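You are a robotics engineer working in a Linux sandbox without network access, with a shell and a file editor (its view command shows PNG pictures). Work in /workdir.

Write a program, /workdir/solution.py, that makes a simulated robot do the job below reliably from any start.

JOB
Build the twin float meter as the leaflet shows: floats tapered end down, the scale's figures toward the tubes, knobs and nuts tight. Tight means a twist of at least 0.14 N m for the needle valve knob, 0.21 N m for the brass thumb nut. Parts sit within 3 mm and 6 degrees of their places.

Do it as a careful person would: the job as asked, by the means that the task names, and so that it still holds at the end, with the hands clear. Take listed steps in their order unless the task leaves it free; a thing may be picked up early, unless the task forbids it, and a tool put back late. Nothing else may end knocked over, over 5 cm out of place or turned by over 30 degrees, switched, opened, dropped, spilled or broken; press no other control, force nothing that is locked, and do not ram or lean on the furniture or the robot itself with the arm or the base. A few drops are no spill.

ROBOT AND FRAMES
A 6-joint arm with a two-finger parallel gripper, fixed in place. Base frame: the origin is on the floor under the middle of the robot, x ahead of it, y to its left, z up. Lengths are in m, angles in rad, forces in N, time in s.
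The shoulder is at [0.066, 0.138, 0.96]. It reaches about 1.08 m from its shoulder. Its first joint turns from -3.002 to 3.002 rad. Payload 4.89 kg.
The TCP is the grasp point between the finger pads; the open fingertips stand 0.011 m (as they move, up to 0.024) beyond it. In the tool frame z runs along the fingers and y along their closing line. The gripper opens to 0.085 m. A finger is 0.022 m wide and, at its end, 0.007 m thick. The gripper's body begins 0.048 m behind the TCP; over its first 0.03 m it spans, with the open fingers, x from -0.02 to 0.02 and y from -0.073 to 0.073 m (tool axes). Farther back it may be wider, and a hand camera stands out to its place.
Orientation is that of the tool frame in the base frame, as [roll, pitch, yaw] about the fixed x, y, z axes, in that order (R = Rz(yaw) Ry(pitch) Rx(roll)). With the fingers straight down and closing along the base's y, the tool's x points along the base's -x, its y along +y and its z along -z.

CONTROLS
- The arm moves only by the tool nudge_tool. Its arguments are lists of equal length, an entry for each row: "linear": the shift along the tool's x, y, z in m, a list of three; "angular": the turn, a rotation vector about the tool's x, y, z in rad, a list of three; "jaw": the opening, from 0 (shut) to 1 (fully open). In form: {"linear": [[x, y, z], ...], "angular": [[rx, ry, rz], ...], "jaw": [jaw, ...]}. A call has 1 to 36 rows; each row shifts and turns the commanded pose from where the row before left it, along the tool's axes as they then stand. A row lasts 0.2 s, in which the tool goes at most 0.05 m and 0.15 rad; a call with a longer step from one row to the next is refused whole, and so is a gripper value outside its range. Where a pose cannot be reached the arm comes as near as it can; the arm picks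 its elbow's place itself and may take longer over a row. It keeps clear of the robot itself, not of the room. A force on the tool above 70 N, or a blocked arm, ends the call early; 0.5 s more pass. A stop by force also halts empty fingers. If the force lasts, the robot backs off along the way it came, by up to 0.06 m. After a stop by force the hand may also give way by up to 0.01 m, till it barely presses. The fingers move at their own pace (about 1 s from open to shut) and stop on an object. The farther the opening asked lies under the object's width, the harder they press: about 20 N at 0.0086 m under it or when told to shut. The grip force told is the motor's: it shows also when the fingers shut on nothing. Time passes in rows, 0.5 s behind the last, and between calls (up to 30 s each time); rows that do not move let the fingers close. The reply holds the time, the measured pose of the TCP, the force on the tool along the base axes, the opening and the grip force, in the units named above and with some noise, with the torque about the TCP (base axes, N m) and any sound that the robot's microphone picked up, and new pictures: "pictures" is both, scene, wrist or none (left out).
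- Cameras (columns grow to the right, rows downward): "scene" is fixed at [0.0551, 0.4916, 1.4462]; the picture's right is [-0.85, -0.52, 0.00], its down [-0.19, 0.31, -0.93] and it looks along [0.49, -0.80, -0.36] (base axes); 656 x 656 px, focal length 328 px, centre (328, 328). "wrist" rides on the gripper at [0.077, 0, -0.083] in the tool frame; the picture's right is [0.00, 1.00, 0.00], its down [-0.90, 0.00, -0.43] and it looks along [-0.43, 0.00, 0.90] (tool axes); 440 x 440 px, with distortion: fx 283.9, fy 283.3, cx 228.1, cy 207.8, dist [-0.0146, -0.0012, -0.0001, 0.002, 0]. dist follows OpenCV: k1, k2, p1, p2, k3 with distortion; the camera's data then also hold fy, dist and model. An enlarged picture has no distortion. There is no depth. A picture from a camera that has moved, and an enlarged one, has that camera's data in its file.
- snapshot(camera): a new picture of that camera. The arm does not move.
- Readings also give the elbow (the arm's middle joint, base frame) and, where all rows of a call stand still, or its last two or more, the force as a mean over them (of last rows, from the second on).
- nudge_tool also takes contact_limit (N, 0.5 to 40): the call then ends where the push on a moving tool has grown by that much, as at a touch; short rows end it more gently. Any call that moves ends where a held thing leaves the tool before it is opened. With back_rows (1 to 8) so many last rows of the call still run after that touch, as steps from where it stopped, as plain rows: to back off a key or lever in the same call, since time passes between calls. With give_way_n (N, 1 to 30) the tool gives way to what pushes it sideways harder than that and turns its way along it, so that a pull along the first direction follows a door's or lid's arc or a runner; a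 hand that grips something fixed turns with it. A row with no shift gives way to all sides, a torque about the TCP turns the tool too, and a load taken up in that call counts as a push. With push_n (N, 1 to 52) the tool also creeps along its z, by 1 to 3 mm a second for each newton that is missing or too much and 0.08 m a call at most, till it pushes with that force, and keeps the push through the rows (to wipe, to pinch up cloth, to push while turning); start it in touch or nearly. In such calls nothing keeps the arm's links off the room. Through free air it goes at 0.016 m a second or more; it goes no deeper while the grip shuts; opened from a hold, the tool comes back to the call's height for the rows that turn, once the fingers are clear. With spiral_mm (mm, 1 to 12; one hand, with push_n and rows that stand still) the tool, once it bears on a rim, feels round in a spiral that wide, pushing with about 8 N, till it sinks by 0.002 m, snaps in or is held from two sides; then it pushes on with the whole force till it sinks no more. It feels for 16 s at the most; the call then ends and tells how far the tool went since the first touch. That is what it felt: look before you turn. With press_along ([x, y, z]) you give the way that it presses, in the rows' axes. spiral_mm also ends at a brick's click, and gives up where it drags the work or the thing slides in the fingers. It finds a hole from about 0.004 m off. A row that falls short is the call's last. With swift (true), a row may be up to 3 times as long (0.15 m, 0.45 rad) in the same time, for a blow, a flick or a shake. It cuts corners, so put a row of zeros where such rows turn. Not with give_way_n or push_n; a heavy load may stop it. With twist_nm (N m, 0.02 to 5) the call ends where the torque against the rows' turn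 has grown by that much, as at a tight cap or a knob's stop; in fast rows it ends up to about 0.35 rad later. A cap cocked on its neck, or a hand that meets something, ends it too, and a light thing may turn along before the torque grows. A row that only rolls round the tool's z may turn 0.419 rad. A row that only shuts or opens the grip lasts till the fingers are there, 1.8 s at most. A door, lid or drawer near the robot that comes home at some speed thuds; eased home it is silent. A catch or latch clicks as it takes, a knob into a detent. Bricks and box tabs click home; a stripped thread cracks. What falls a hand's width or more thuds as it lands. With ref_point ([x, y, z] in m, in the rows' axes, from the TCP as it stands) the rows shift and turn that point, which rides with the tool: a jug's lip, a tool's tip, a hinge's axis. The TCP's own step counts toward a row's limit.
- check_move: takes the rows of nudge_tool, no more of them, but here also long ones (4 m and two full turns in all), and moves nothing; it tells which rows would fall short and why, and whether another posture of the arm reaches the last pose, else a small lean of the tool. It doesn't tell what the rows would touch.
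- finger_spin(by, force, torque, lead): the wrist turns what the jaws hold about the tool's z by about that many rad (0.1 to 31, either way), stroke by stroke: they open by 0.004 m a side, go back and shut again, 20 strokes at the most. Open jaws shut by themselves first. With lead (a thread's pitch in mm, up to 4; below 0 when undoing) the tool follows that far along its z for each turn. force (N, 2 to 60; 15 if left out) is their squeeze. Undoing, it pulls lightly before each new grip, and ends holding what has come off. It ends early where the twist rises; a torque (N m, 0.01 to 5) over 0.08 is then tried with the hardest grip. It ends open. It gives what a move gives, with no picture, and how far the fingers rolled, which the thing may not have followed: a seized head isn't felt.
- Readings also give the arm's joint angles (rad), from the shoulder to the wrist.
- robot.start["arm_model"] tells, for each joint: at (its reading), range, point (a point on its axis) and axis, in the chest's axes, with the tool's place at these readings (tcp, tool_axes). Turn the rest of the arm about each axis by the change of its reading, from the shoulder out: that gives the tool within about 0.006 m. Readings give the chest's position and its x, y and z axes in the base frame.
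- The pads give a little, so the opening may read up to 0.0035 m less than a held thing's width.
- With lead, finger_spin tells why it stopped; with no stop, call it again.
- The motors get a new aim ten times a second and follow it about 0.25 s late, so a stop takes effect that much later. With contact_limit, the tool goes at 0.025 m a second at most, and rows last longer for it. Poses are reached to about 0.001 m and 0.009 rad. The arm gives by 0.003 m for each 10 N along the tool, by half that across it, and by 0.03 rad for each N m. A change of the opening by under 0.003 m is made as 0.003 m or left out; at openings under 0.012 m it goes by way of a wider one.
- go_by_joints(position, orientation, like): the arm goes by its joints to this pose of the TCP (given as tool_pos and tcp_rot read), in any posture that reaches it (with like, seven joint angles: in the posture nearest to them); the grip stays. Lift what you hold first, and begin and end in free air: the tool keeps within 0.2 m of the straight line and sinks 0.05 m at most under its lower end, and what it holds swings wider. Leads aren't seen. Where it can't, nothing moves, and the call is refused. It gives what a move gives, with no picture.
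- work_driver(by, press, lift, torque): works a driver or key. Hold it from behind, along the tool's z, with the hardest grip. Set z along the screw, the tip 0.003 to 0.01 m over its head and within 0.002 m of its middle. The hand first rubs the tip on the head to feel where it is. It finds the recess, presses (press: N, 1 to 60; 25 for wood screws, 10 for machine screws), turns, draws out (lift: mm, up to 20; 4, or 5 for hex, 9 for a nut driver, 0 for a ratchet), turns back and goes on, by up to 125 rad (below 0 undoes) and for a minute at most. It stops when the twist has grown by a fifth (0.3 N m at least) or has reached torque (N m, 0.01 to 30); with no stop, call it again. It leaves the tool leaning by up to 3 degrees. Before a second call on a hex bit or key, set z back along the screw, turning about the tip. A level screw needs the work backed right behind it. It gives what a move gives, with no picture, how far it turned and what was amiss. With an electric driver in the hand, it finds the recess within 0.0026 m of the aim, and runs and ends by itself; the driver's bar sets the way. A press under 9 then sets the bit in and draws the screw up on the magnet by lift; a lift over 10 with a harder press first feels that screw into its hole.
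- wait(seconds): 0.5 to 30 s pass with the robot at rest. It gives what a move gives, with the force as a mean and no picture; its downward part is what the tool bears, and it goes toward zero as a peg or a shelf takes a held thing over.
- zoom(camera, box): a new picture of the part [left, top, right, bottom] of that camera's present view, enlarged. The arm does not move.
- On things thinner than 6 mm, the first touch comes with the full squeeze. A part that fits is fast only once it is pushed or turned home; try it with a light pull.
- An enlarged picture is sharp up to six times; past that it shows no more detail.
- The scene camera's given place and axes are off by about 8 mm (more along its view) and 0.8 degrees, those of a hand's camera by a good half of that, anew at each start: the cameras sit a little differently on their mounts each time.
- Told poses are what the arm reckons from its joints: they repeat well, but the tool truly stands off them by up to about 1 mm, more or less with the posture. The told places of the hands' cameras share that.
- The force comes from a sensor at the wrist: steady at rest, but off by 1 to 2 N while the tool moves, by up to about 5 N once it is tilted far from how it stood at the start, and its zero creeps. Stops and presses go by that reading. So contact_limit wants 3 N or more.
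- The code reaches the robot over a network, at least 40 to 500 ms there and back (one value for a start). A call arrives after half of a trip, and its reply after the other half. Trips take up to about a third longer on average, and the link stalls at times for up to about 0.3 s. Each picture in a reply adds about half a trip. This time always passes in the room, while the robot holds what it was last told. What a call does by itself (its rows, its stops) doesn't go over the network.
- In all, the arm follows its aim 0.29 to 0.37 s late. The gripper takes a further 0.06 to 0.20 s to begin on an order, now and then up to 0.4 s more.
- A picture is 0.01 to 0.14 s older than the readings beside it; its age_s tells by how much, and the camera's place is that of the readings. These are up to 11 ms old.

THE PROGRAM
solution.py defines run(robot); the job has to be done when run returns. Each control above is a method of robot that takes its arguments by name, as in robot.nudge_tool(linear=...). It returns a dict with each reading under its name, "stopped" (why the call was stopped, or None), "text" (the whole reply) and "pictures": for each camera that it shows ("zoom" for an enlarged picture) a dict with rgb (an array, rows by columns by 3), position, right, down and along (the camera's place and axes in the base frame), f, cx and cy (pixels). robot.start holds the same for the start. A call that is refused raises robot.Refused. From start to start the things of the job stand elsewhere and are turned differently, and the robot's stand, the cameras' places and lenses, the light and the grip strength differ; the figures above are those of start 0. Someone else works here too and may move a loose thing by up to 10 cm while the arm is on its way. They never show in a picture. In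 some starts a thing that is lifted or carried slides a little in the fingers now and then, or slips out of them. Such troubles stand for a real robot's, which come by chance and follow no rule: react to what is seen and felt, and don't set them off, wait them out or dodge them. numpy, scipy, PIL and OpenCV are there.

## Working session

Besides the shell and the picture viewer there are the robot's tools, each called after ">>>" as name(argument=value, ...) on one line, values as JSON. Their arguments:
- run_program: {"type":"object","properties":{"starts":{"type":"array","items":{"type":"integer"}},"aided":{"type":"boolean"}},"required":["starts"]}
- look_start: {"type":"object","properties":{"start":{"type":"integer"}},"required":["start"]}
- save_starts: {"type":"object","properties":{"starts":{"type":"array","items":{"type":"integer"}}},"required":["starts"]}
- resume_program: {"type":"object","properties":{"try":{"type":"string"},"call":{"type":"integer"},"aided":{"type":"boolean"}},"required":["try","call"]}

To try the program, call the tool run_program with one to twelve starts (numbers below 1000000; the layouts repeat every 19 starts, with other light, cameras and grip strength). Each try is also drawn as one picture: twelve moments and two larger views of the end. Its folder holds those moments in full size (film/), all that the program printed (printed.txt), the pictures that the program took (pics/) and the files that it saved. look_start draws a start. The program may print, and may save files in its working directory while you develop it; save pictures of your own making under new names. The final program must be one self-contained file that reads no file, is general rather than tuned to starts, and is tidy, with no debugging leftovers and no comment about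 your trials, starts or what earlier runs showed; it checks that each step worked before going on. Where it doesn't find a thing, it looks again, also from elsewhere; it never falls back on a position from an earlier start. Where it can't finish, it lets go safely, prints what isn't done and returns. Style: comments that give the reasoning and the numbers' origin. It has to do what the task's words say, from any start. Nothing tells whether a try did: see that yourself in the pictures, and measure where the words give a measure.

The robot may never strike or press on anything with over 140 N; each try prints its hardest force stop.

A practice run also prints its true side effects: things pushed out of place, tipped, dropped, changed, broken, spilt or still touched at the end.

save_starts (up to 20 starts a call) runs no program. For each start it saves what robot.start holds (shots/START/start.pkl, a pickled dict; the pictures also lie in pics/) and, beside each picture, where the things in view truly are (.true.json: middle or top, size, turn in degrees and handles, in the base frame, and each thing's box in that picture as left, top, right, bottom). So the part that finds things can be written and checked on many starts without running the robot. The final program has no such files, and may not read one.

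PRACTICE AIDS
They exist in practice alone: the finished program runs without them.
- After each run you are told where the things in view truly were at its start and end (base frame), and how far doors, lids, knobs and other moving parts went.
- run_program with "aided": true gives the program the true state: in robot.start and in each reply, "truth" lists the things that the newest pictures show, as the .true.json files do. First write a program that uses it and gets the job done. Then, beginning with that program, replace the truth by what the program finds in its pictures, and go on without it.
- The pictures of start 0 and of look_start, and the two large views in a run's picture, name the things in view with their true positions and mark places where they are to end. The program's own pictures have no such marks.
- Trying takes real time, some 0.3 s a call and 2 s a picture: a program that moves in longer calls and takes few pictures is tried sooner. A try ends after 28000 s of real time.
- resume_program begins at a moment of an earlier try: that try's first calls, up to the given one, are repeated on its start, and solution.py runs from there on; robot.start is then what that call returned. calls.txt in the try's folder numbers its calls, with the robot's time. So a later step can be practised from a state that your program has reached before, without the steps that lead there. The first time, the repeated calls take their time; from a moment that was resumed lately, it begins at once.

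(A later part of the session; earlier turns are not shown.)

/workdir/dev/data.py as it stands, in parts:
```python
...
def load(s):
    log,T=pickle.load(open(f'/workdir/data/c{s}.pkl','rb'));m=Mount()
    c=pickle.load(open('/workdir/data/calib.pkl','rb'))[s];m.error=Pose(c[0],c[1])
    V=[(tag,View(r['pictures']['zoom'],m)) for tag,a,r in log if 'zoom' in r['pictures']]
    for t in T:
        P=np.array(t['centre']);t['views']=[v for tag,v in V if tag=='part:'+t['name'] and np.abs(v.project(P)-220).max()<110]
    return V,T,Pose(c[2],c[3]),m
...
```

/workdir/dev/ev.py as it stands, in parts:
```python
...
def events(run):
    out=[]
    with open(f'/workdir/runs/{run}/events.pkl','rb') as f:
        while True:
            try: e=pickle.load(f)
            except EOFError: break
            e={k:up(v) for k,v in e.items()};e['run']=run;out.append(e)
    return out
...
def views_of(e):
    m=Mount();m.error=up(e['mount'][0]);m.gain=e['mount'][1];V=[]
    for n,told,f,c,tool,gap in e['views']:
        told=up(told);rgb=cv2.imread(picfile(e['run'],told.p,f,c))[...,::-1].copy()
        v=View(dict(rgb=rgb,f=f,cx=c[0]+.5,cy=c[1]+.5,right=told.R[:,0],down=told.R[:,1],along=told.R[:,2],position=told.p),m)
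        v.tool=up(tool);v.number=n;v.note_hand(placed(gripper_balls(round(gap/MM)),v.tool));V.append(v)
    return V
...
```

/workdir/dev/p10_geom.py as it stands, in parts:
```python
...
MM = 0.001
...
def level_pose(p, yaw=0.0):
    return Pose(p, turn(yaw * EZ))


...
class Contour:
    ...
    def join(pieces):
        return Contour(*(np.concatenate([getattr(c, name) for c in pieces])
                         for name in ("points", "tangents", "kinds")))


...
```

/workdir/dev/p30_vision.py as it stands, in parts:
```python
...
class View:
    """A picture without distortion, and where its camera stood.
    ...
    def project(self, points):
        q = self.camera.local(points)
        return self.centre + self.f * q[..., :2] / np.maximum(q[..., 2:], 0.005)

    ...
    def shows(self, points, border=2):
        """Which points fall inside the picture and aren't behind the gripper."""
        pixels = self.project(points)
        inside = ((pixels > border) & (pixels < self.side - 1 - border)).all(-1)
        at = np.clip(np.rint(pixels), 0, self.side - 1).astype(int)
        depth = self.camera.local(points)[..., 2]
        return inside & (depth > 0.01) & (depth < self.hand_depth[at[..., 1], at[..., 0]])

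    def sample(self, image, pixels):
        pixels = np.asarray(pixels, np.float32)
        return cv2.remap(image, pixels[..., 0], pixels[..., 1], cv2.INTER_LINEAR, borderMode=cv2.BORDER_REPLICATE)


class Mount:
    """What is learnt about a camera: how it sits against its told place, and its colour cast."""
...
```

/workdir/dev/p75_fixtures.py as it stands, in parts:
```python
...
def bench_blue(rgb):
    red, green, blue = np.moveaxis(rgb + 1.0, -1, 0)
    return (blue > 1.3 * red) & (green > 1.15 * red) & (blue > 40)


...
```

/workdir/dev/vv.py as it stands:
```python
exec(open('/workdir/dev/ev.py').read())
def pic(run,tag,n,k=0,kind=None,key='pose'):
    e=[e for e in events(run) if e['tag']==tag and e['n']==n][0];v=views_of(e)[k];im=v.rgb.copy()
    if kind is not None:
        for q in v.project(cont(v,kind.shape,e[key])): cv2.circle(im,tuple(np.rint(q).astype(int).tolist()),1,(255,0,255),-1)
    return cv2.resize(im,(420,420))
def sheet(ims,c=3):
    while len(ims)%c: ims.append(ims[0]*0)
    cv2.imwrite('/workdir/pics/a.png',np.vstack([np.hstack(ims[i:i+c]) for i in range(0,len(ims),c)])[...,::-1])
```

```bash
cd /workdir; cat > /tmp/a.py <<'E'
exec(open('/workdir/dev/vv.py').read())
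import os
ims=[]
for n in list(range(500,520)):
    s=pickle.load(open(f'/workdir/shots/{n}/start.pkl','rb'))
    ims.append(cv2.resize(s['pictures']['wrist']['rgb'],(220,220)))
    ims.append(cv2.resize(s['pictures']['scene']['rgb'],(220,220)))
sheet(ims,8)
print([ (t['name']) for t in json.load(open('/workdir/shots/500/pics/000_scene.true.json'))] if True else '')
E
OMP_NUM_THREADS=1 python3 /tmp/a.py 2>&1 | tail -5; head -c 900 shots/500/pics/000_scene.true.json
```

```text
Traceback (most recent call last):
  File "/tmp/a.py", line 9, in <module>
    print([ (t['name']) for t in json.load(open('/workdir/shots/500/pics/000_scene.true.json'))] if True else '')
             ~^^^^^^^^
TypeError: string indices must be integers, not 'str'
{"time_s": 0.0, "things": [{"name": "wide tube bush", "centre": [0.859, -0.113, 0.753], "size": [0.033, 0.033, 0.018], "yaw": -142.0, "tilt": 0, "foot_top_z": [0.744, 0.762], "box": [469, 292, 481, 302]}, {"name": "wide sight tube", "centre": [0.848, -0.403, 0.794], "size": [0.026, 0.026, 0.1], "yaw": -81.0, "tilt": 0, "foot_top_z": [0.744, 0.844], "box": [480, 362, 512, 381]}, {"name": "wide float", "centre": [0.638, -0.236, 0.751], "size": [0.018, 0.018, 0.023], "yaw": 119.0, "tilt": 0, "foot_top_z": [0.74, 0.763], "box": [410, 316, 417, 324]}, {"name": "wide float stop", "centre": [0.986, -0.26, 0.754], "size": [0.029, 0.029, 0.02], "yaw": 66.0, "tilt": 0, "foot_top_z": [0.744, 0.764], "box": [518, 333, 530, 343]}, {"name": "narrow tube bush", "centre": [0.744, -0.21, 0.753], "size": [0.027, 0.027, 0.018], "yaw": 90.0, "tilt": 0, "foot_top_z": [0.744, 0.762], "box": [439, 312, 450, 32
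```

View /workdir/pics/a.png

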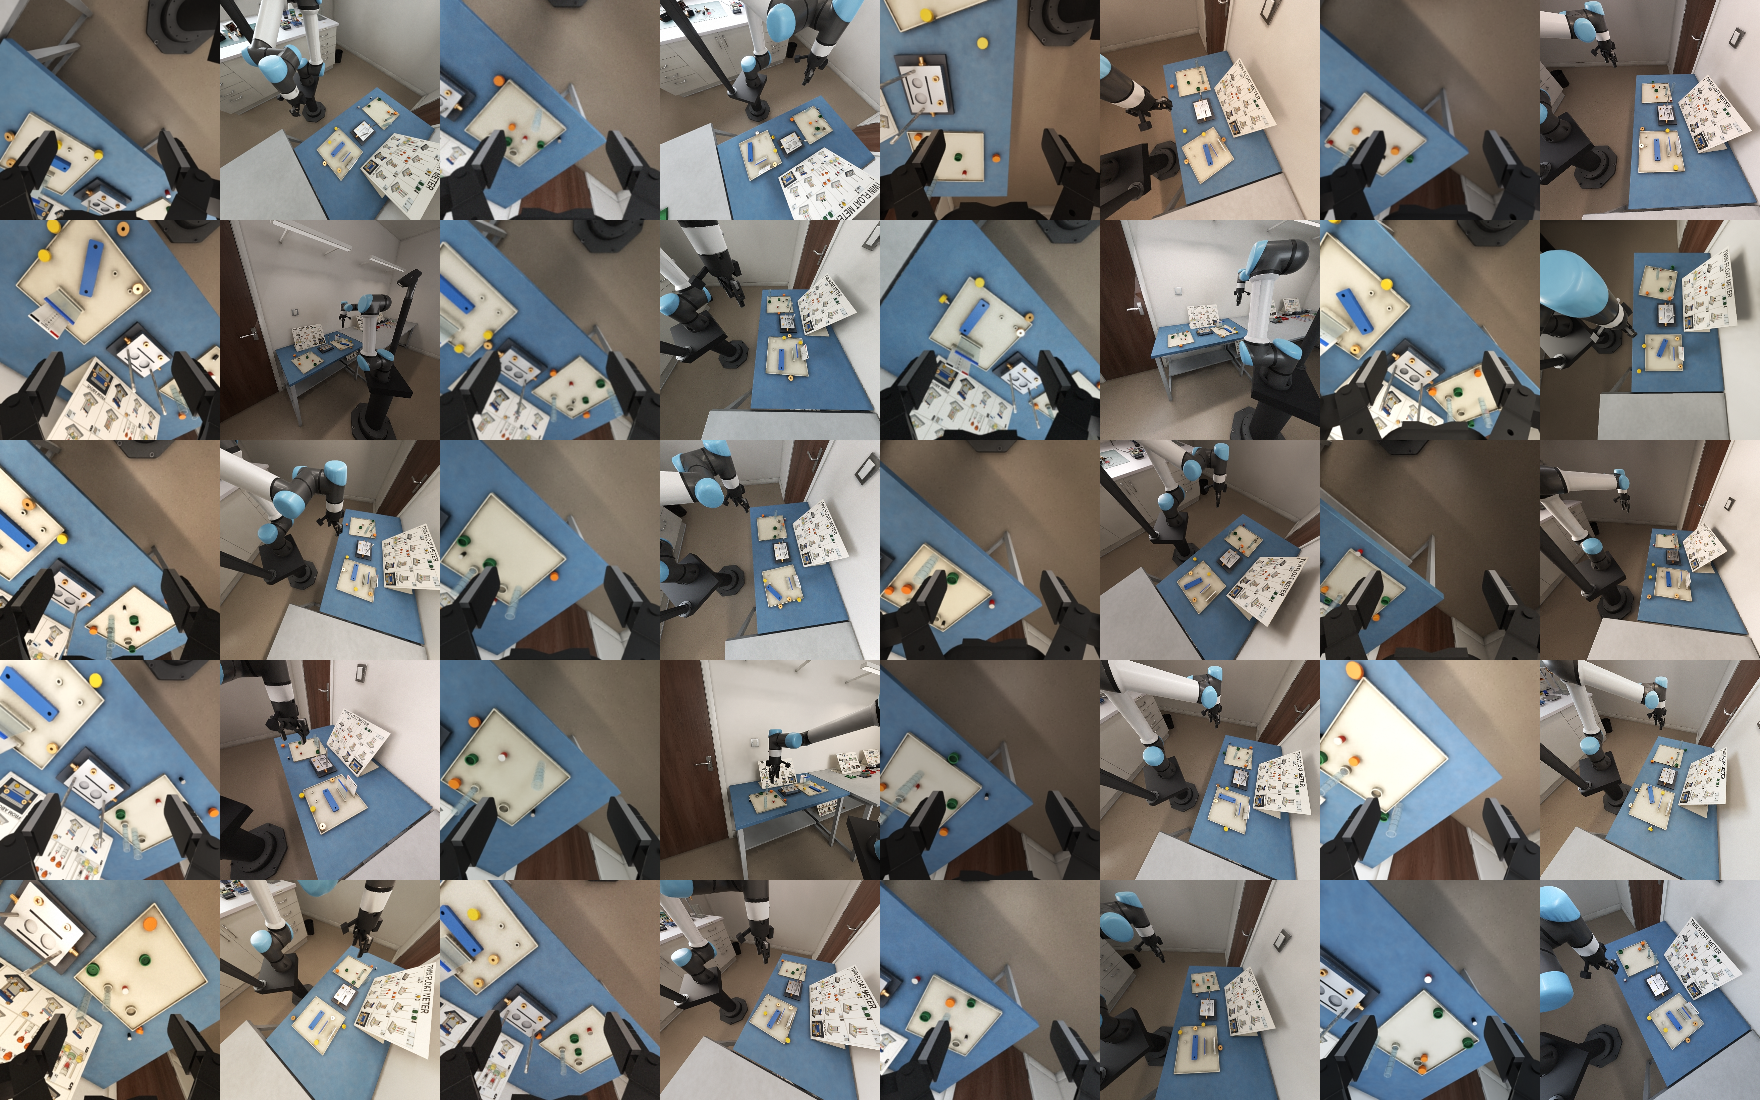

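```bash
cd /workdir; cat > /tmp/a.py <<'E'
exec(open('/workdir/dev/vv.py').read())
import os
for n in list(range(19))+list(range(500,520)):
    s=pickle.load(open(f'/workdir/shots/{n}/start.pkl','rb'))
    T=json.load(open(f'/workdir/shots/{n}/pics/000_scene.true.json'))['things']
    out=[]
    for cam in ('wrist','scene'):
        v=View(s['pictures'][cam],Mount())
        P=[]
        for t in T:
            if 'tray' in t['name']:
                p=level_pose((*t['centre'][:2],0.744),np.radians(t['yaw']));P.append(p(np.array(list(itertools.product(range(-100,101,10),range(-100,101,10),[0])))*MM))
        base=[t for t in T if 'base' in t['name']][0]
        if not P: out.append('no tray');continue
        P=np.concatenate(P);P=P[v.shows(P)]
        if len(P)<30: out.append('unseen');continue
        tp=v.sample(v.rgb,v.project(P)[None])[0];tp=tp[tp.sum(1)>0.75*np.percentile(tp.sum(1),90)]
        t=np.median(tp,0);m=bench_blue(v.rgb);b=np.median(v.rgb[m],0)
        out.append(f'tray {t} bench {b} b/r {b[2]/b[0]:.2f} g/r {b[1]/b[0]:.2f} viv {0.658/(np.log(t[0]/t[2])+np.log(b[2]/b[0])):.2f}')
    print(n,' | '.join(out))
E
OMP_NUM_THREADS=1 python3 /tmp/a.py 2>&1 | tail -42; python3 -c "
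import json;print([t['name'] for t in json.load(open('/workdir/shots/500/pics/000_scene.true.json'))['things']])"
```

```text
Traceback (most recent call last):
  File "/tmp/a.py", line 13, in <module>
    base=[t for t in T if 'base' in t['name']][0]
         ~~~~~~~~~~~~~~~~~~~~~~~~~~~~~~~~~~~~~^^^
IndexError: list index out of range
['wide tube bush', 'wide sight tube', 'wide float', 'wide float stop', 'narrow tube bush', 'narrow sight tube', 'narrow float stop', 'scale plate', 'splash guard', 'head block', 'needle valve knob', 'brass thumb nut', 'needle valve knob', 'brass thumb nut', 'frame parts tray']
```

```bash
cd /workdir; sed -i '/base=\[t for/d' /tmp/a.py; OMP_NUM_THREADS=1 python3 /tmp/a.py 2>&1 | tail -42
```

```text
0 no tray | no tray
1 no tray | no tray
2 no tray | no tray
3 tray [235. 229. 207.] bench [103. 133. 160.] b/r 1.55 g/r 1.29 viv 1.16 | tray [216. 191. 161.] bench [ 86. 106. 125.] b/r 1.45 g/r 1.23 viv 0.99
4 no tray | no tray
5 tray [163. 152. 130.] bench [ 72.  93. 114.] b/r 1.58 g/r 1.29 viv 0.96 | tray [175. 157. 136.] bench [ 79. 104. 128.] b/r 1.62 g/r 1.32 viv 0.90
6 no tray | no tray
7 tray [207. 196. 176.] bench [ 89. 117. 140.] b/r 1.57 g/r 1.31 viv 1.07 | tray [186. 166. 139.] bench [ 73.  93. 109.] b/r 1.49 g/r 1.27 viv 0.95
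8 no tray | no tray
9 tray [219. 212. 183.] bench [ 92. 125. 145.] b/r 1.58 g/r 1.36 viv 1.04 | tray [187. 174. 147.] bench [ 81. 109. 129.] b/r 1.59 g/r 1.35 viv 0.93
10 tray [223. 213. 197.] bench [ 94. 124. 149.] b/r 1.59 g/r 1.32 viv 1.13 | tray [214. 211. 196.] bench [ 90. 125. 158.] b/r 1.76 g/r 1.39 viv 1.01
11 tray [232. 224. 204.] bench [109. 142. 166.] b/r 1.52 g/r 1.30 viv 1.20 | tray [223. 211. 188.] bench [ 94. 123. 146.] b/r 1.55 g/r 1.31 viv 1.08
12 no tray | no tray
13 tray [198.  187.5 166. ] bench [ 91. 117. 136.] b/r 1.49 g/r 1.29 viv 1.14 | tray [216.  192.5 166.5] bench [ 90. 110. 129.] b/r 1.43 g/r 1.22 viv 1.06
14 no tray | no tray
15 no tray | no tray
16 no tray | no tray
17 tray [213. 210. 196.] bench [ 95. 129. 153.] b/r 1.61 g/r 1.36 viv 1.18 | tray [222. 220. 202.] bench [ 79. 125. 155.] b/r 1.96 g/r 1.58 viv 0.86
18 no tray | no tray
500 tray [216. 206. 188.] bench [101. 131. 153.] b/r 1.51 g/r 1.30 viv 1.19 | tray [198. 191. 168.] bench [ 82. 110. 135.] b/r 1.65 g/r 1.34 viv 0.99
501 tray [200. 194. 179.] bench [ 83. 114. 145.] b/r 1.75 g/r 1.37 viv 0.98 | tray [200.  192.5 173. ] bench [ 89. 124. 156.] b/r 1.75 g/r 1.39 viv 0.93
502 no tray | no tray
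503 tray [205.  197.  182.5] bench [ 91. 120. 145.] b/r 1.59 g/r 1.32 viv 1.13 | tray [219. 201. 180.] bench [ 98. 126. 152.] b/r 1.55 g/r 1.29 viv 1.04
504 tray [221. 204. 174.] bench [ 90. 114. 136.] b/r 1.51 g/r 1.27 viv 1.01 | tray [146. 134. 115.] bench [60. 80. 97.] b/r 1.62 g/r 1.33 viv 0.92
505 no tray | no tray
506 tray [207.  207.  195.5] bench [ 86. 122. 150.] b/r 1.74 g/r 1.42 viv 1.07 | tray [218. 210. 195.] bench [104. 141. 169.] b/r 1.62 g/r 1.36 viv 1.10
507 no tray | no tray
508 no tray | no tray
509 tray [207. 202. 182.] bench [ 80. 110. 137.] b/r 1.71 g/r 1.38 viv 0.99 | tray [191. 183. 164.] bench [ 85. 119. 149.] b/r 1.75 g/r 1.40 viv 0.92
510 tray [227. 211. 180.] bench [ 88. 113. 133.] b/r 1.51 g/r 1.28 viv 1.02 | tray [177. 160. 136.] bench [ 69.  89. 108.] b/r 1.57 g/r 1.29 viv 0.92
511 no tray | no tray
512 no tray | no tray
513 tray [192. 188. 168.] bench [ 78. 106. 132.] b/r 1.69 g/r 1.36 viv 1.00 | tray [175. 162. 139.] bench [ 67.  91. 111.] b/r 1.66 g/r 1.36 viv 0.90
514 tray [173. 167. 155.] bench [ 70.  95. 120.] b/r 1.71 g/r 1.36 viv 1.01 | tray [211. 200. 179.] bench [ 93. 125. 152.] b/r 1.63 g/r 1.34 viv 1.00
515 tray [255. 255. 243.] bench [139. 174. 204.] b/r 1.47 g/r 1.25 viv 1.52 | tray [218. 210. 192.] bench [111. 140. 160.] b/r 1.44 g/r 1.26 viv 1.34
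516 tray [243. 225. 193.] bench [111. 134. 148.] b/r 1.33 g/r 1.21 viv 1.27 | tray [231. 220. 195.] bench [118. 144. 161.] b/r 1.36 g/r 1.22 viv 1.37
517 no tray | no tray
518 tray [213. 208. 193.] bench [ 86. 119. 155.] b/r 1.80 g/r 1.38 viv 0.96 | tray [167. 157. 139.] bench [ 67.  92. 116.] b/r 1.73 g/r 1.37 viv 0.90
519 no tray | no tray
```

```bash
cd /workdir; for d in runs/01[3-9]_*; do [ -f $d/log.txt ] && grep -v "  lower" $d/log.txt | awk -v d=${d#runs/} '/=====/{s=$4" "$5" "$6} / plan /{g=$0; sub(/.*plan/,"",g)} / shut /{t=$1} /STOPPED.*left the tool|slipped out/{if(!w){printf "%s | %s | %s | +%ds row %s", d,s,g,$1-t,$7; w=1}} w&&/ inspect /{if(match($0,/at \[[^]]*\] tilt [0-9]+/)) last=substr($0,RSTART,RLENGTH)} w&&/ hover /{match($0,/at \[[^]]*\] tilt [0-9]+/); print " ->",substr($0,RSTART,RLENGTH); w=0} END{if(w) print " -> lost",last}'; done | cut -c1-200
```

```text
013_start3 | wide float stop |  seat 0.87 grip [0.0, 0.0, 35.3] 0 slant 0 | +2s row 7: -> at [-156.0, -172.0, 14.0] tilt 0
013_start3 | scale plate  |  seat 0.4 grip [-0.0, -1.6, 98.9] 10 slant 6 | +2s row 7: -> at [260.0, 58.0, 63.0] tilt 12
014_start0 | head block  |  seat 0.45 grip [0.0, 0.0, 30.3] 0 slant 0 | +2s row 5: -> at [257.0, -76.0, 12.0] tilt 0
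014_start10 | brass thumb nut |  seat 0.2 grip [0.0, 0.0, 31.3] 0 slant 0 | +33s row 10: -> at [-34.0, 90.0, 7.0] tilt 0
014_start3 | wide float  |  seat 0.42 grip [0.0, 0.0, 37.6] 0 slant 0 | +7s row 15: -> at [-248.0, -3.0, 13.0] tilt 90
017_start0 | brass thumb nut |  seat 0.6 grip [4.0, 0.0, 31.3] 0 slant 0 | +5s row 6: -> at [138.0, 59.0, 12.0] tilt 1
017_start3 | narrow sight tube |  seat 0.18 grip [0.0, 0.0, 104.8] 0 slant 0 | +7s row 16: -> at [-105.0, 8.0, 50.0] tilt 0
017_start3 | scale plate  |  seat 0.44 grip [-0.0, -1.6, 98.9] 10 slant 10 | +150s row 8: -> lost at [231.0, 388.0, 52.0] tilt 180
017_start5 | narrow sight tube |  seat 0.18 grip [0.0, 0.0, 104.8] 0 slant 0 | +5s row 5: -> at [-261.0, 23.0, 53.0] tilt 27
019_start0 | needle valve knob |  seat 0.05 grip [0.0, 0.0, 44.6] 0 slant 0 | +6s row 11: -> at [99.0, -43.0, 9.0] tilt 55
019_start0 | brass thumb nut |  seat 0.95 grip [0.0, 0.0, 32.8] 0 slant 7 | +7s row 15: -> at [99.0, 63.0, 15.0] tilt 128
019_start12 | splash guard  |  4 6.44 grip [0.0, 12.0, 83.0] 90 slant 1 | +58s row 1: -> at [-129.0, -110.0, 35.0] tilt 129
019_start12 | splash guard  |  4 5.07 grip [0.0, 12.0, 83.0] 90 slant 3 | +38s row 1: -> at [-3.0, -118.0, 5.0] tilt 92
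019_start12 | splash guard  |  4 8.26 grip [0.0, 12.0, 83.0] 90 slant 2 | +38s row 1: -> lost at [-4.0, -119.0, 5.0] tilt 92
019_start6 | needle valve knob |  seat 0.77 grip [7.9, 0.0, 44.7] 20 slant 7 | +5s row 7: -> at [224.0, -119.0, 18.0] tilt 90
019_start6 | narrow float stop |  seat 0.57 grip [0.0, 0.0, 35.7] 0 slant 0 | +4s row 4: -> at [-342.0, 22.0, 14.0] tilt 0
019_start8 | needle valve knob |  seat 0.03 grip [0.0, 0.0, 44.6] 0 slant 0 | +4s row 3: -> at [116.0, -168.0, 15.0] tilt 0
019_start8 | wide tube bush |  seat 2.41 grip [0.5, 0.0, 35.3] 10 slant 10 | +3s row 4: -> at [-189.0, 8.0, 13.0] tilt 0
019_start8 | narrow tube bush |  seat 2.56 grip [0.6, 0.0, 35.8] 10 slant 10 | +5s row 11: -> at [-193.0, -43.0, 13.0] tilt 0
```

```bash
cd /workdir; sed -n 60,263p dev/p10_geom.py; ls runs/019_start8/pics | sed -n 1,6p; ls runs/019_start8/pics | wc -l
```

```text
    def __matmul__(self, other):
        return Pose(self(other.p), self.R @ other.R)

    def local(self, points):
        return (np.asarray(points, float) - self.p) @ self.R

    def inverse(self):
        return Pose(-self.p @ self.R, self.R.T)

    def shifted(self, by):
        return Pose(self.p + by, self.R)

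    def turned(self, vector, about):
        R = turn(vector)
        return Pose(about + R @ (self.p - about), R @ self.R)

    @property
    def axis(self):
        return self.R[:, 2]

    @property
    def yaw(self):
        return float(np.arctan2(self.R[1, 0], self.R[0, 0]))


def level_pose(p, yaw=0.0):
    return Pose(p, turn(yaw * EZ))


# -------------------------------------------------------------------- shapes
# A shape tells the signed distance of points to its surface (for clearances and for what hides
# what) and its contour as seen from an eye (for fitting it to pictures). Sizes are given in mm.

STEP_EDGE, DARK_LINE = 0, 1


class Contour:
    """Points on visible edges, with the edges' directions and their kind."""

    def __init__(self, points, tangents, kinds=STEP_EDGE):
        self.points = np.asarray(points, float).reshape(-1, 3)
        self.tangents = np.broadcast_to(tangents, self.points.shape)
        self.kinds = np.broadcast_to(kinds, len(self.points))

    def __getitem__(self, keep):
        return Contour(self.points[keep], self.tangents[keep], self.kinds[keep])

    def placed(self, pose):
        return Contour(pose(self.points), self.tangents @ pose.R.T, self.kinds)

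    @staticmethod
    def join(pieces):
        return Contour(*(np.concatenate([getattr(c, name) for c in pieces])
                         for name in ("points", "tangents", "kinds")))


def segment(a, b, count):
    a, b = np.array(a, float), np.array(b, float)
    return Contour((a + np.outer((np.arange(count) + 0.5) / count, b - a)) * MM, unit(b - a))


def circle(x, y, z, radius, count=36, kind=STEP_EDGE):
    t = (np.arange(count) + 0.5) * 2 * np.pi / count
    c, s, o = np.cos(t), np.sin(t), np.zeros(count)
    return Contour((np.c_[c, s, o] * radius + [x, y, z]) * MM, np.c_[-s, c, o], kind)


def rectangle(x, y, z, half_x, half_y, counts, corner=2.0):
    """A level rectangle's sides, without its rounded corners."""
    sides = []
    for s in (-1, 1):
        sides.append(segment((x - half_x + corner, y + s * half_y, z),
                             (x + half_x - corner, y + s * half_y, z), counts[0]))
        sides.append(segment((x + s * half_x, y - half_y + corner, z),
                             (x + s * half_x, y + half_y - corner, z), counts[1]))
    return Contour.join(sides)


def flanks(eye, x, y, low, high, count):
    """The two outline edges of an upright cone frustum; low and high are (radius, height)."""
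    towards = np.arctan2(eye[1] / MM - y, eye[0] / MM - x)
    reach = max(np.hypot(eye[0] / MM - x, eye[1] / MM - y), 1e-6)
    slope = (high[0] - low[0]) / (high[1] - low[1])
    spread = np.arccos(np.clip((low[0] + slope * (eye[2] / MM - low[1])) / reach, -1, 1))
    return Contour.join([segment(heading(a) * low[0] + [x, y, low[1]],
                                 heading(a) * high[0] + [x, y, high[1]], count)
                         for a in (towards - spread, towards + spread)])


class Box:
    def __init__(self, xs, ys, zs):
        self.low, self.high = np.array([xs, ys, zs], float).T * MM

    def distance(self, points):
        out = np.maximum(self.low - points, points - self.high)
        return np.linalg.norm(np.maximum(out, 0), axis=-1) + np.minimum(out.max(-1), 0)


class Tent:
    """A roof on the ground: its ridge runs along x, `front` behind the edge at y = 0."""

    def __init__(self, half, front, back, height):
        self.low, self.high = np.array([[-half, 0, 0], [half, back, height]]) * MM
        self.corners = np.array([(s * half, y, z) for s in (-1, 1) for y, z in ((0, 0), (front, height), (back, 0))]) * MM
        self.normals = unit([(1, 0, 0), (-1, 0, 0), (0, -height, front), (0, height, back - front)])
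        self.offsets = (self.corners @ self.normals.T).max(0)

    def distance(self, points):
        return (points @ self.normals.T - self.offsets).max(-1)


def box_corners(solid):
    """The corners of the box round a solid or a shape."""
    return np.array(list(itertools.product(*zip(solid.low, solid.high))))


class Post:
    """An upright solid cylinder."""

    def __init__(self, x, y, radius, zs):
        self.middle, self.radius = np.array([x, y]) * MM, radius * MM
        self.low = np.array([x - radius, y - radius, zs[0]]) * MM
        self.high = np.array([x + radius, y + radius, zs[1]]) * MM

    def distance(self, points):
        side = np.hypot(points[..., 0] - self.middle[0], points[..., 1] - self.middle[1]) - self.radius
        end = np.maximum(self.low[2] - points[..., 2], points[..., 2] - self.high[2])
        return np.hypot(np.maximum(side, 0), np.maximum(end, 0)) + np.minimum(np.maximum(side, end), 0)


def blocked(points, eye, solid, pose=None, skin=0.15 * MM):
    """Which of the points are hidden from the eye by the solid, which stands at the pose."""
    if pose is not None:
        points, eye = pose.local(points), pose.local(eye)
    ray = eye - points
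    length = np.linalg.norm(ray, axis=1)
    ray = ray / length[:, None]
    with np.errstate(divide="ignore", invalid="ignore"):
        a, b = (solid.low - MM - points) / ray, (solid.high + MM - points) / ray
    enter = np.maximum(np.nanmax(np.minimum(a, b), 1), 0.4 * MM)
    leave = np.minimum(np.nanmin(np.maximum(a, b), 1), length)
    hidden = np.zeros(len(points), bool)
    near = np.flatnonzero(enter < leave)
    if len(near):
        # The steps are closest where the ray sets out, since a point's own body hides it there.
        t = enter[near, None] + (leave - enter)[near, None] * np.linspace(0, 1, 22) ** 1.5
        hidden[near] = (solid.distance(points[near, None] + t[..., None] * ray[near, None]) < -skin).any(1)
    return hidden


class Shape:
    """A thing made of simple solids, with the edges by which it is recognised."""

    def __init__(self, solids, edges, posts=(), clear=False):
        self.solids, self.fixed_edges, self.posts = solids, edges, posts
        self.opaque = [] if clear else solids
        self.low = np.min([s.low for s in solids], 0)
        self.high = np.max([s.high for s in solids], 0)
        self.middle = (self.low + self.high) / 2
        self.size = float(np.linalg.norm(self.high - self.low))

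    def all_edges(self, eye):
        return Contour.join(self.fixed_edges + [flanks(eye, *post) for post in self.posts])

    def contour(self, eye):
        edges = self.all_edges(eye)
        hidden = np.zeros(len(edges.points), bool)
        for solid in self.opaque:
            hidden |= blocked(edges.points, eye, solid)
        return edges[~hidden]


class Lathe:
    """A solid of revolution about z; its profile lists (radius, height) round the material."""
    CELL, MARGIN = 0.1, 3.0

    def __init__(self, profile):
        profile = np.array(profile, float)
        radius, height = profile.max(0)
        self.low = np.array([-radius, -radius, 0]) * MM
        self.high = np.array([radius, radius, height]) * MM
        # The distances are tabled over a section through the whole body, then halved at the axis.
        columns, rows = int((radius + self.MARGIN) / self.CELL), int((height + 2 * self.MARGIN) / self.CELL)
        section = np.zeros((rows, 2 * columns + 1), np.uint8)
        for side in (-1, 1):
            outline = np.c_[columns + side * profile[:, 0] / self.CELL, (profile[:, 1] + self.MARGIN) / self.CELL]
            cv2.fillPoly(section, [np.round(outline).astype(np.int32)], 1)
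        outside, inside = (cv2.distanceTransform(m, cv2.DIST_L2, 5) for m in (1 - section, section))
        self.table = ((outside - np.maximum(inside - 1, 0)) * self.CELL * MM)[:, columns:]

    def distance(self, points):
        r = np.hypot(points[..., 0], points[..., 1]) / (self.CELL * MM)
        z = (points[..., 2] / MM + self.MARGIN) / self.CELL
        column, row = np.minimum(r, self.table.shape[1] - 1), np.clip(z, 0, self.table.shape[0] - 1)
        beyond = np.hypot(r - column, z - row) * self.CELL * MM
        return self.table[np.rint(row).astype(int), np.rint(column).astype(int)] + beyond


def turned_shape(profile, marks=()):
    """A turned part. Its profile starts on the axis and runs out, up and back in."""
    edges = [circle(0, 0, z, r, int(14 + 2 * r)) for r, z in profile if r > 0]
    posts = [(0, 0, low, high, int(np.clip((high[1] - low[1]) / 1.5, 1, 16)))
             for low, high in zip(profile, profile[1:]) if high[1] - low[1] > 1.4]
    return Shape([Lathe(profile)], edges + list(marks), posts)
000_scene.json
000_scene.png
000_wrist.json
000_wrist.png
002_zoom.json
002_zoom.png
514
```

```bash
cd /workdir; cat > /tmp/a.py <<'E'
exec(open('/workdir/dev/vv.py').read())
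import os
ims=[]
for run,n in (('019_start8',493),('019_start8',519),('019_start12',550),('019_start12',668),('019_start12',532),('019_start12',602)):
    e=[e for e in events(run) if e['tag']=='inhand' and e['n']==n][0];v=views_of(e)[0];print(v.rgb.shape)
    g=v.rgb.astype(np.float32);g=np.clip((g-40)*1.6,0,255).astype(np.uint8)
    im=cv2.resize(g,(600,600),interpolation=cv2.INTER_CUBIC);k=600/v.side
    ims.append(im)
sheet(ims)
E
OMP_NUM_THREADS=1 python3 /tmp/a.py
```

```text
(440, 440, 3)
(440, 440, 3)
(440, 440, 3)
(440, 440, 3)
(440, 440, 3)
(440, 440, 3)
```

View /workdir/pics/a.png

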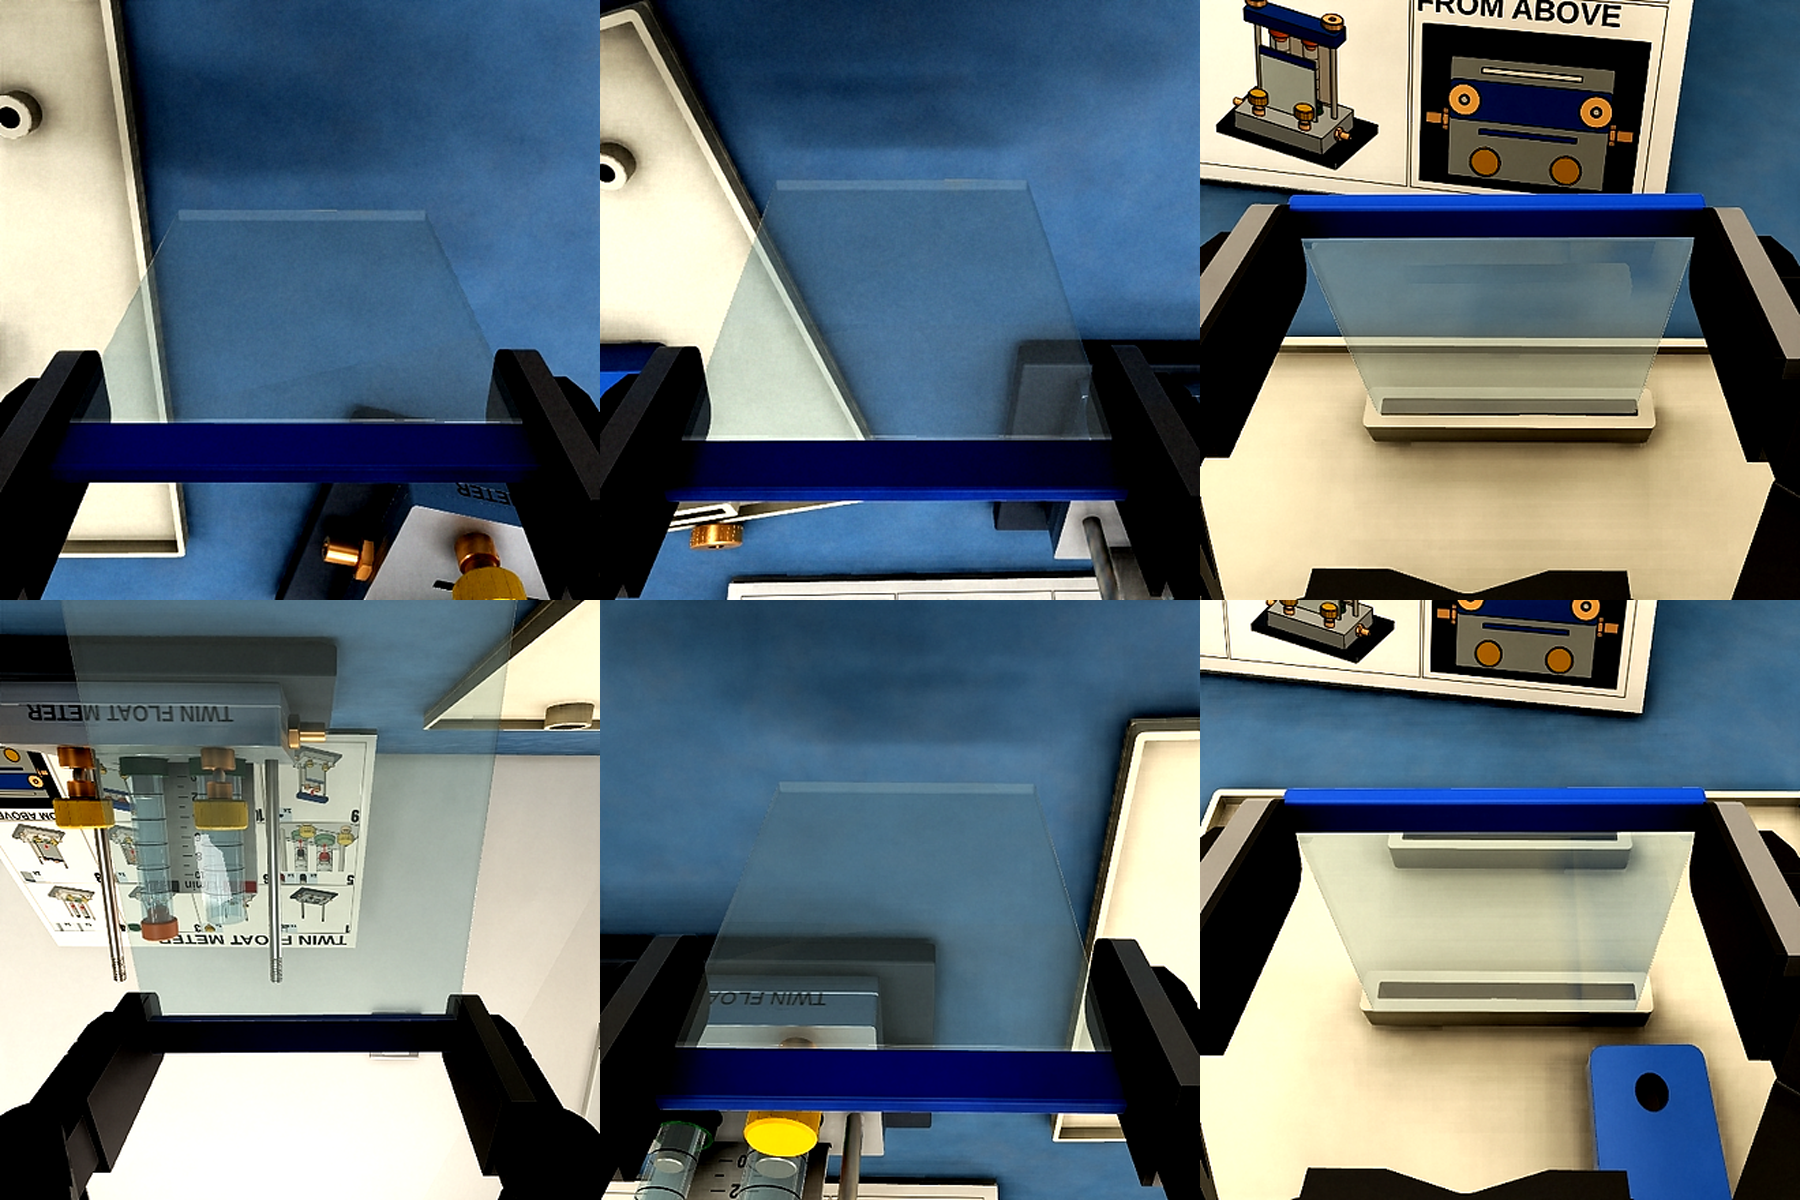

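```bash
cd /workdir; cat dev/w3.py; cat dev/lib.py; cat dev/sub.py; sed -n 40,60p dev/ev.py; sed -n 1,58p dev/p10_geom.py
```

```text
exec(open('/workdir/dev/vv.py').read())
def say(*a): OUT.append(a)
for run in sys.argv[1:]:
    for e in events(run):
        if e['tag']!='inhand': continue
        w=world_of(e);v=views_of(e)[0];w.in_hand=e['tool'].inverse()@e['pose']
        class E_: zoom=staticmethod(lambda *a:v)
        class F_: eyes=E_
        h=Hands(w,F_);h.check_hold=lambda:None;OUT=[];t0=time.time();h.look_in_hand()
        d=np.linalg.norm(w.held.pose(w.held.kind.hull)-e['fit'](w.held.kind.hull),axis=1).max()
        if d>0.0005 or OUT[0][3]<0.45 or not OUT[0][4]: print(run,e['n'],e['part'],*OUT[0][1:7],'diff',mm(d),round(time.time()-t0,1))
import glob,pickle,sys,time
for _p in sorted(glob.glob('/workdir/dev/p[0-9][0-9]_*.py')): exec(compile(open(_p).read(),_p,'exec'))
exec(open('/workdir/dev/x_dbg.py').read())
exec(open('/workdir/dev/data.py').read())
KINDS={s.kind.name:s.kind for s in STEPS}
def say(*a): print(*a)
def keep(*a,**k): pass
def sub(p,*pairs):
    p='/workdir/dev/'+p;s=open(p).read()
    for a,b in pairs:
        assert s.count(a)==1,(a,s.count(a))
        s=s.replace(a,b)
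    open(p,'w').write(s)
            p=Part(KINDS[name],pose);w.parts.append(p)
            if mounted: p.on_base=w.base.pose.inverse()@pose
            if name==e['held'] and w.held is None: w.held=p
    return w
def cont(v,shape,pose,others=()): return seen_contour(v,shape,pose,others).points
import contextlib
import functools
import itertools

import cv2
import numpy as np
from scipy.optimize import least_squares
from scipy.spatial.transform import Rotation

MM = 0.001
EX, EY, EZ = np.eye(3)


# ------------------------------------------------------------------ geometry

def unit(v):
    v = np.asarray(v, float)
    return v / np.maximum(np.linalg.norm(v, axis=-1, keepdims=True), 1e-12)


def turn(vector):
    """The rotation matrix of a rotation vector."""
    return cv2.Rodrigues(np.asarray(vector, float))[0]


def turn_vector(R):
    return Rotation.from_matrix(R).as_rotvec()


def swing(a, b):
    """The rotation vector of the shortest turn that takes direction a to b."""
    axis = np.cross(a, b)
    if np.linalg.norm(axis) < 1e-9:
        axis = np.cross(a, EX if abs(a[0]) < 0.9 else EY)
    return unit(axis) * angle(a, b)


def angle(a, b):
    return float(np.arctan2(np.linalg.norm(np.cross(a, b)), np.dot(a, b)))


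def heading(azimuth):
    return np.array([np.cos(azimuth), np.sin(azimuth), 0.0])


def wrap(a):
    return (a + np.pi) % (2 * np.pi) - np.pi


class Pose:
    """A rigid placement: pose(points) takes points from its own frame to the outer one."""

    def __init__(self, p=(0, 0, 0), R=None):
        self.p = np.array(p, float)
        self.R = np.eye(3) if R is None else np.array(R, float)

    def __call__(self, points):
        return np.asarray(points, float) @ self.R.T + self.p
```

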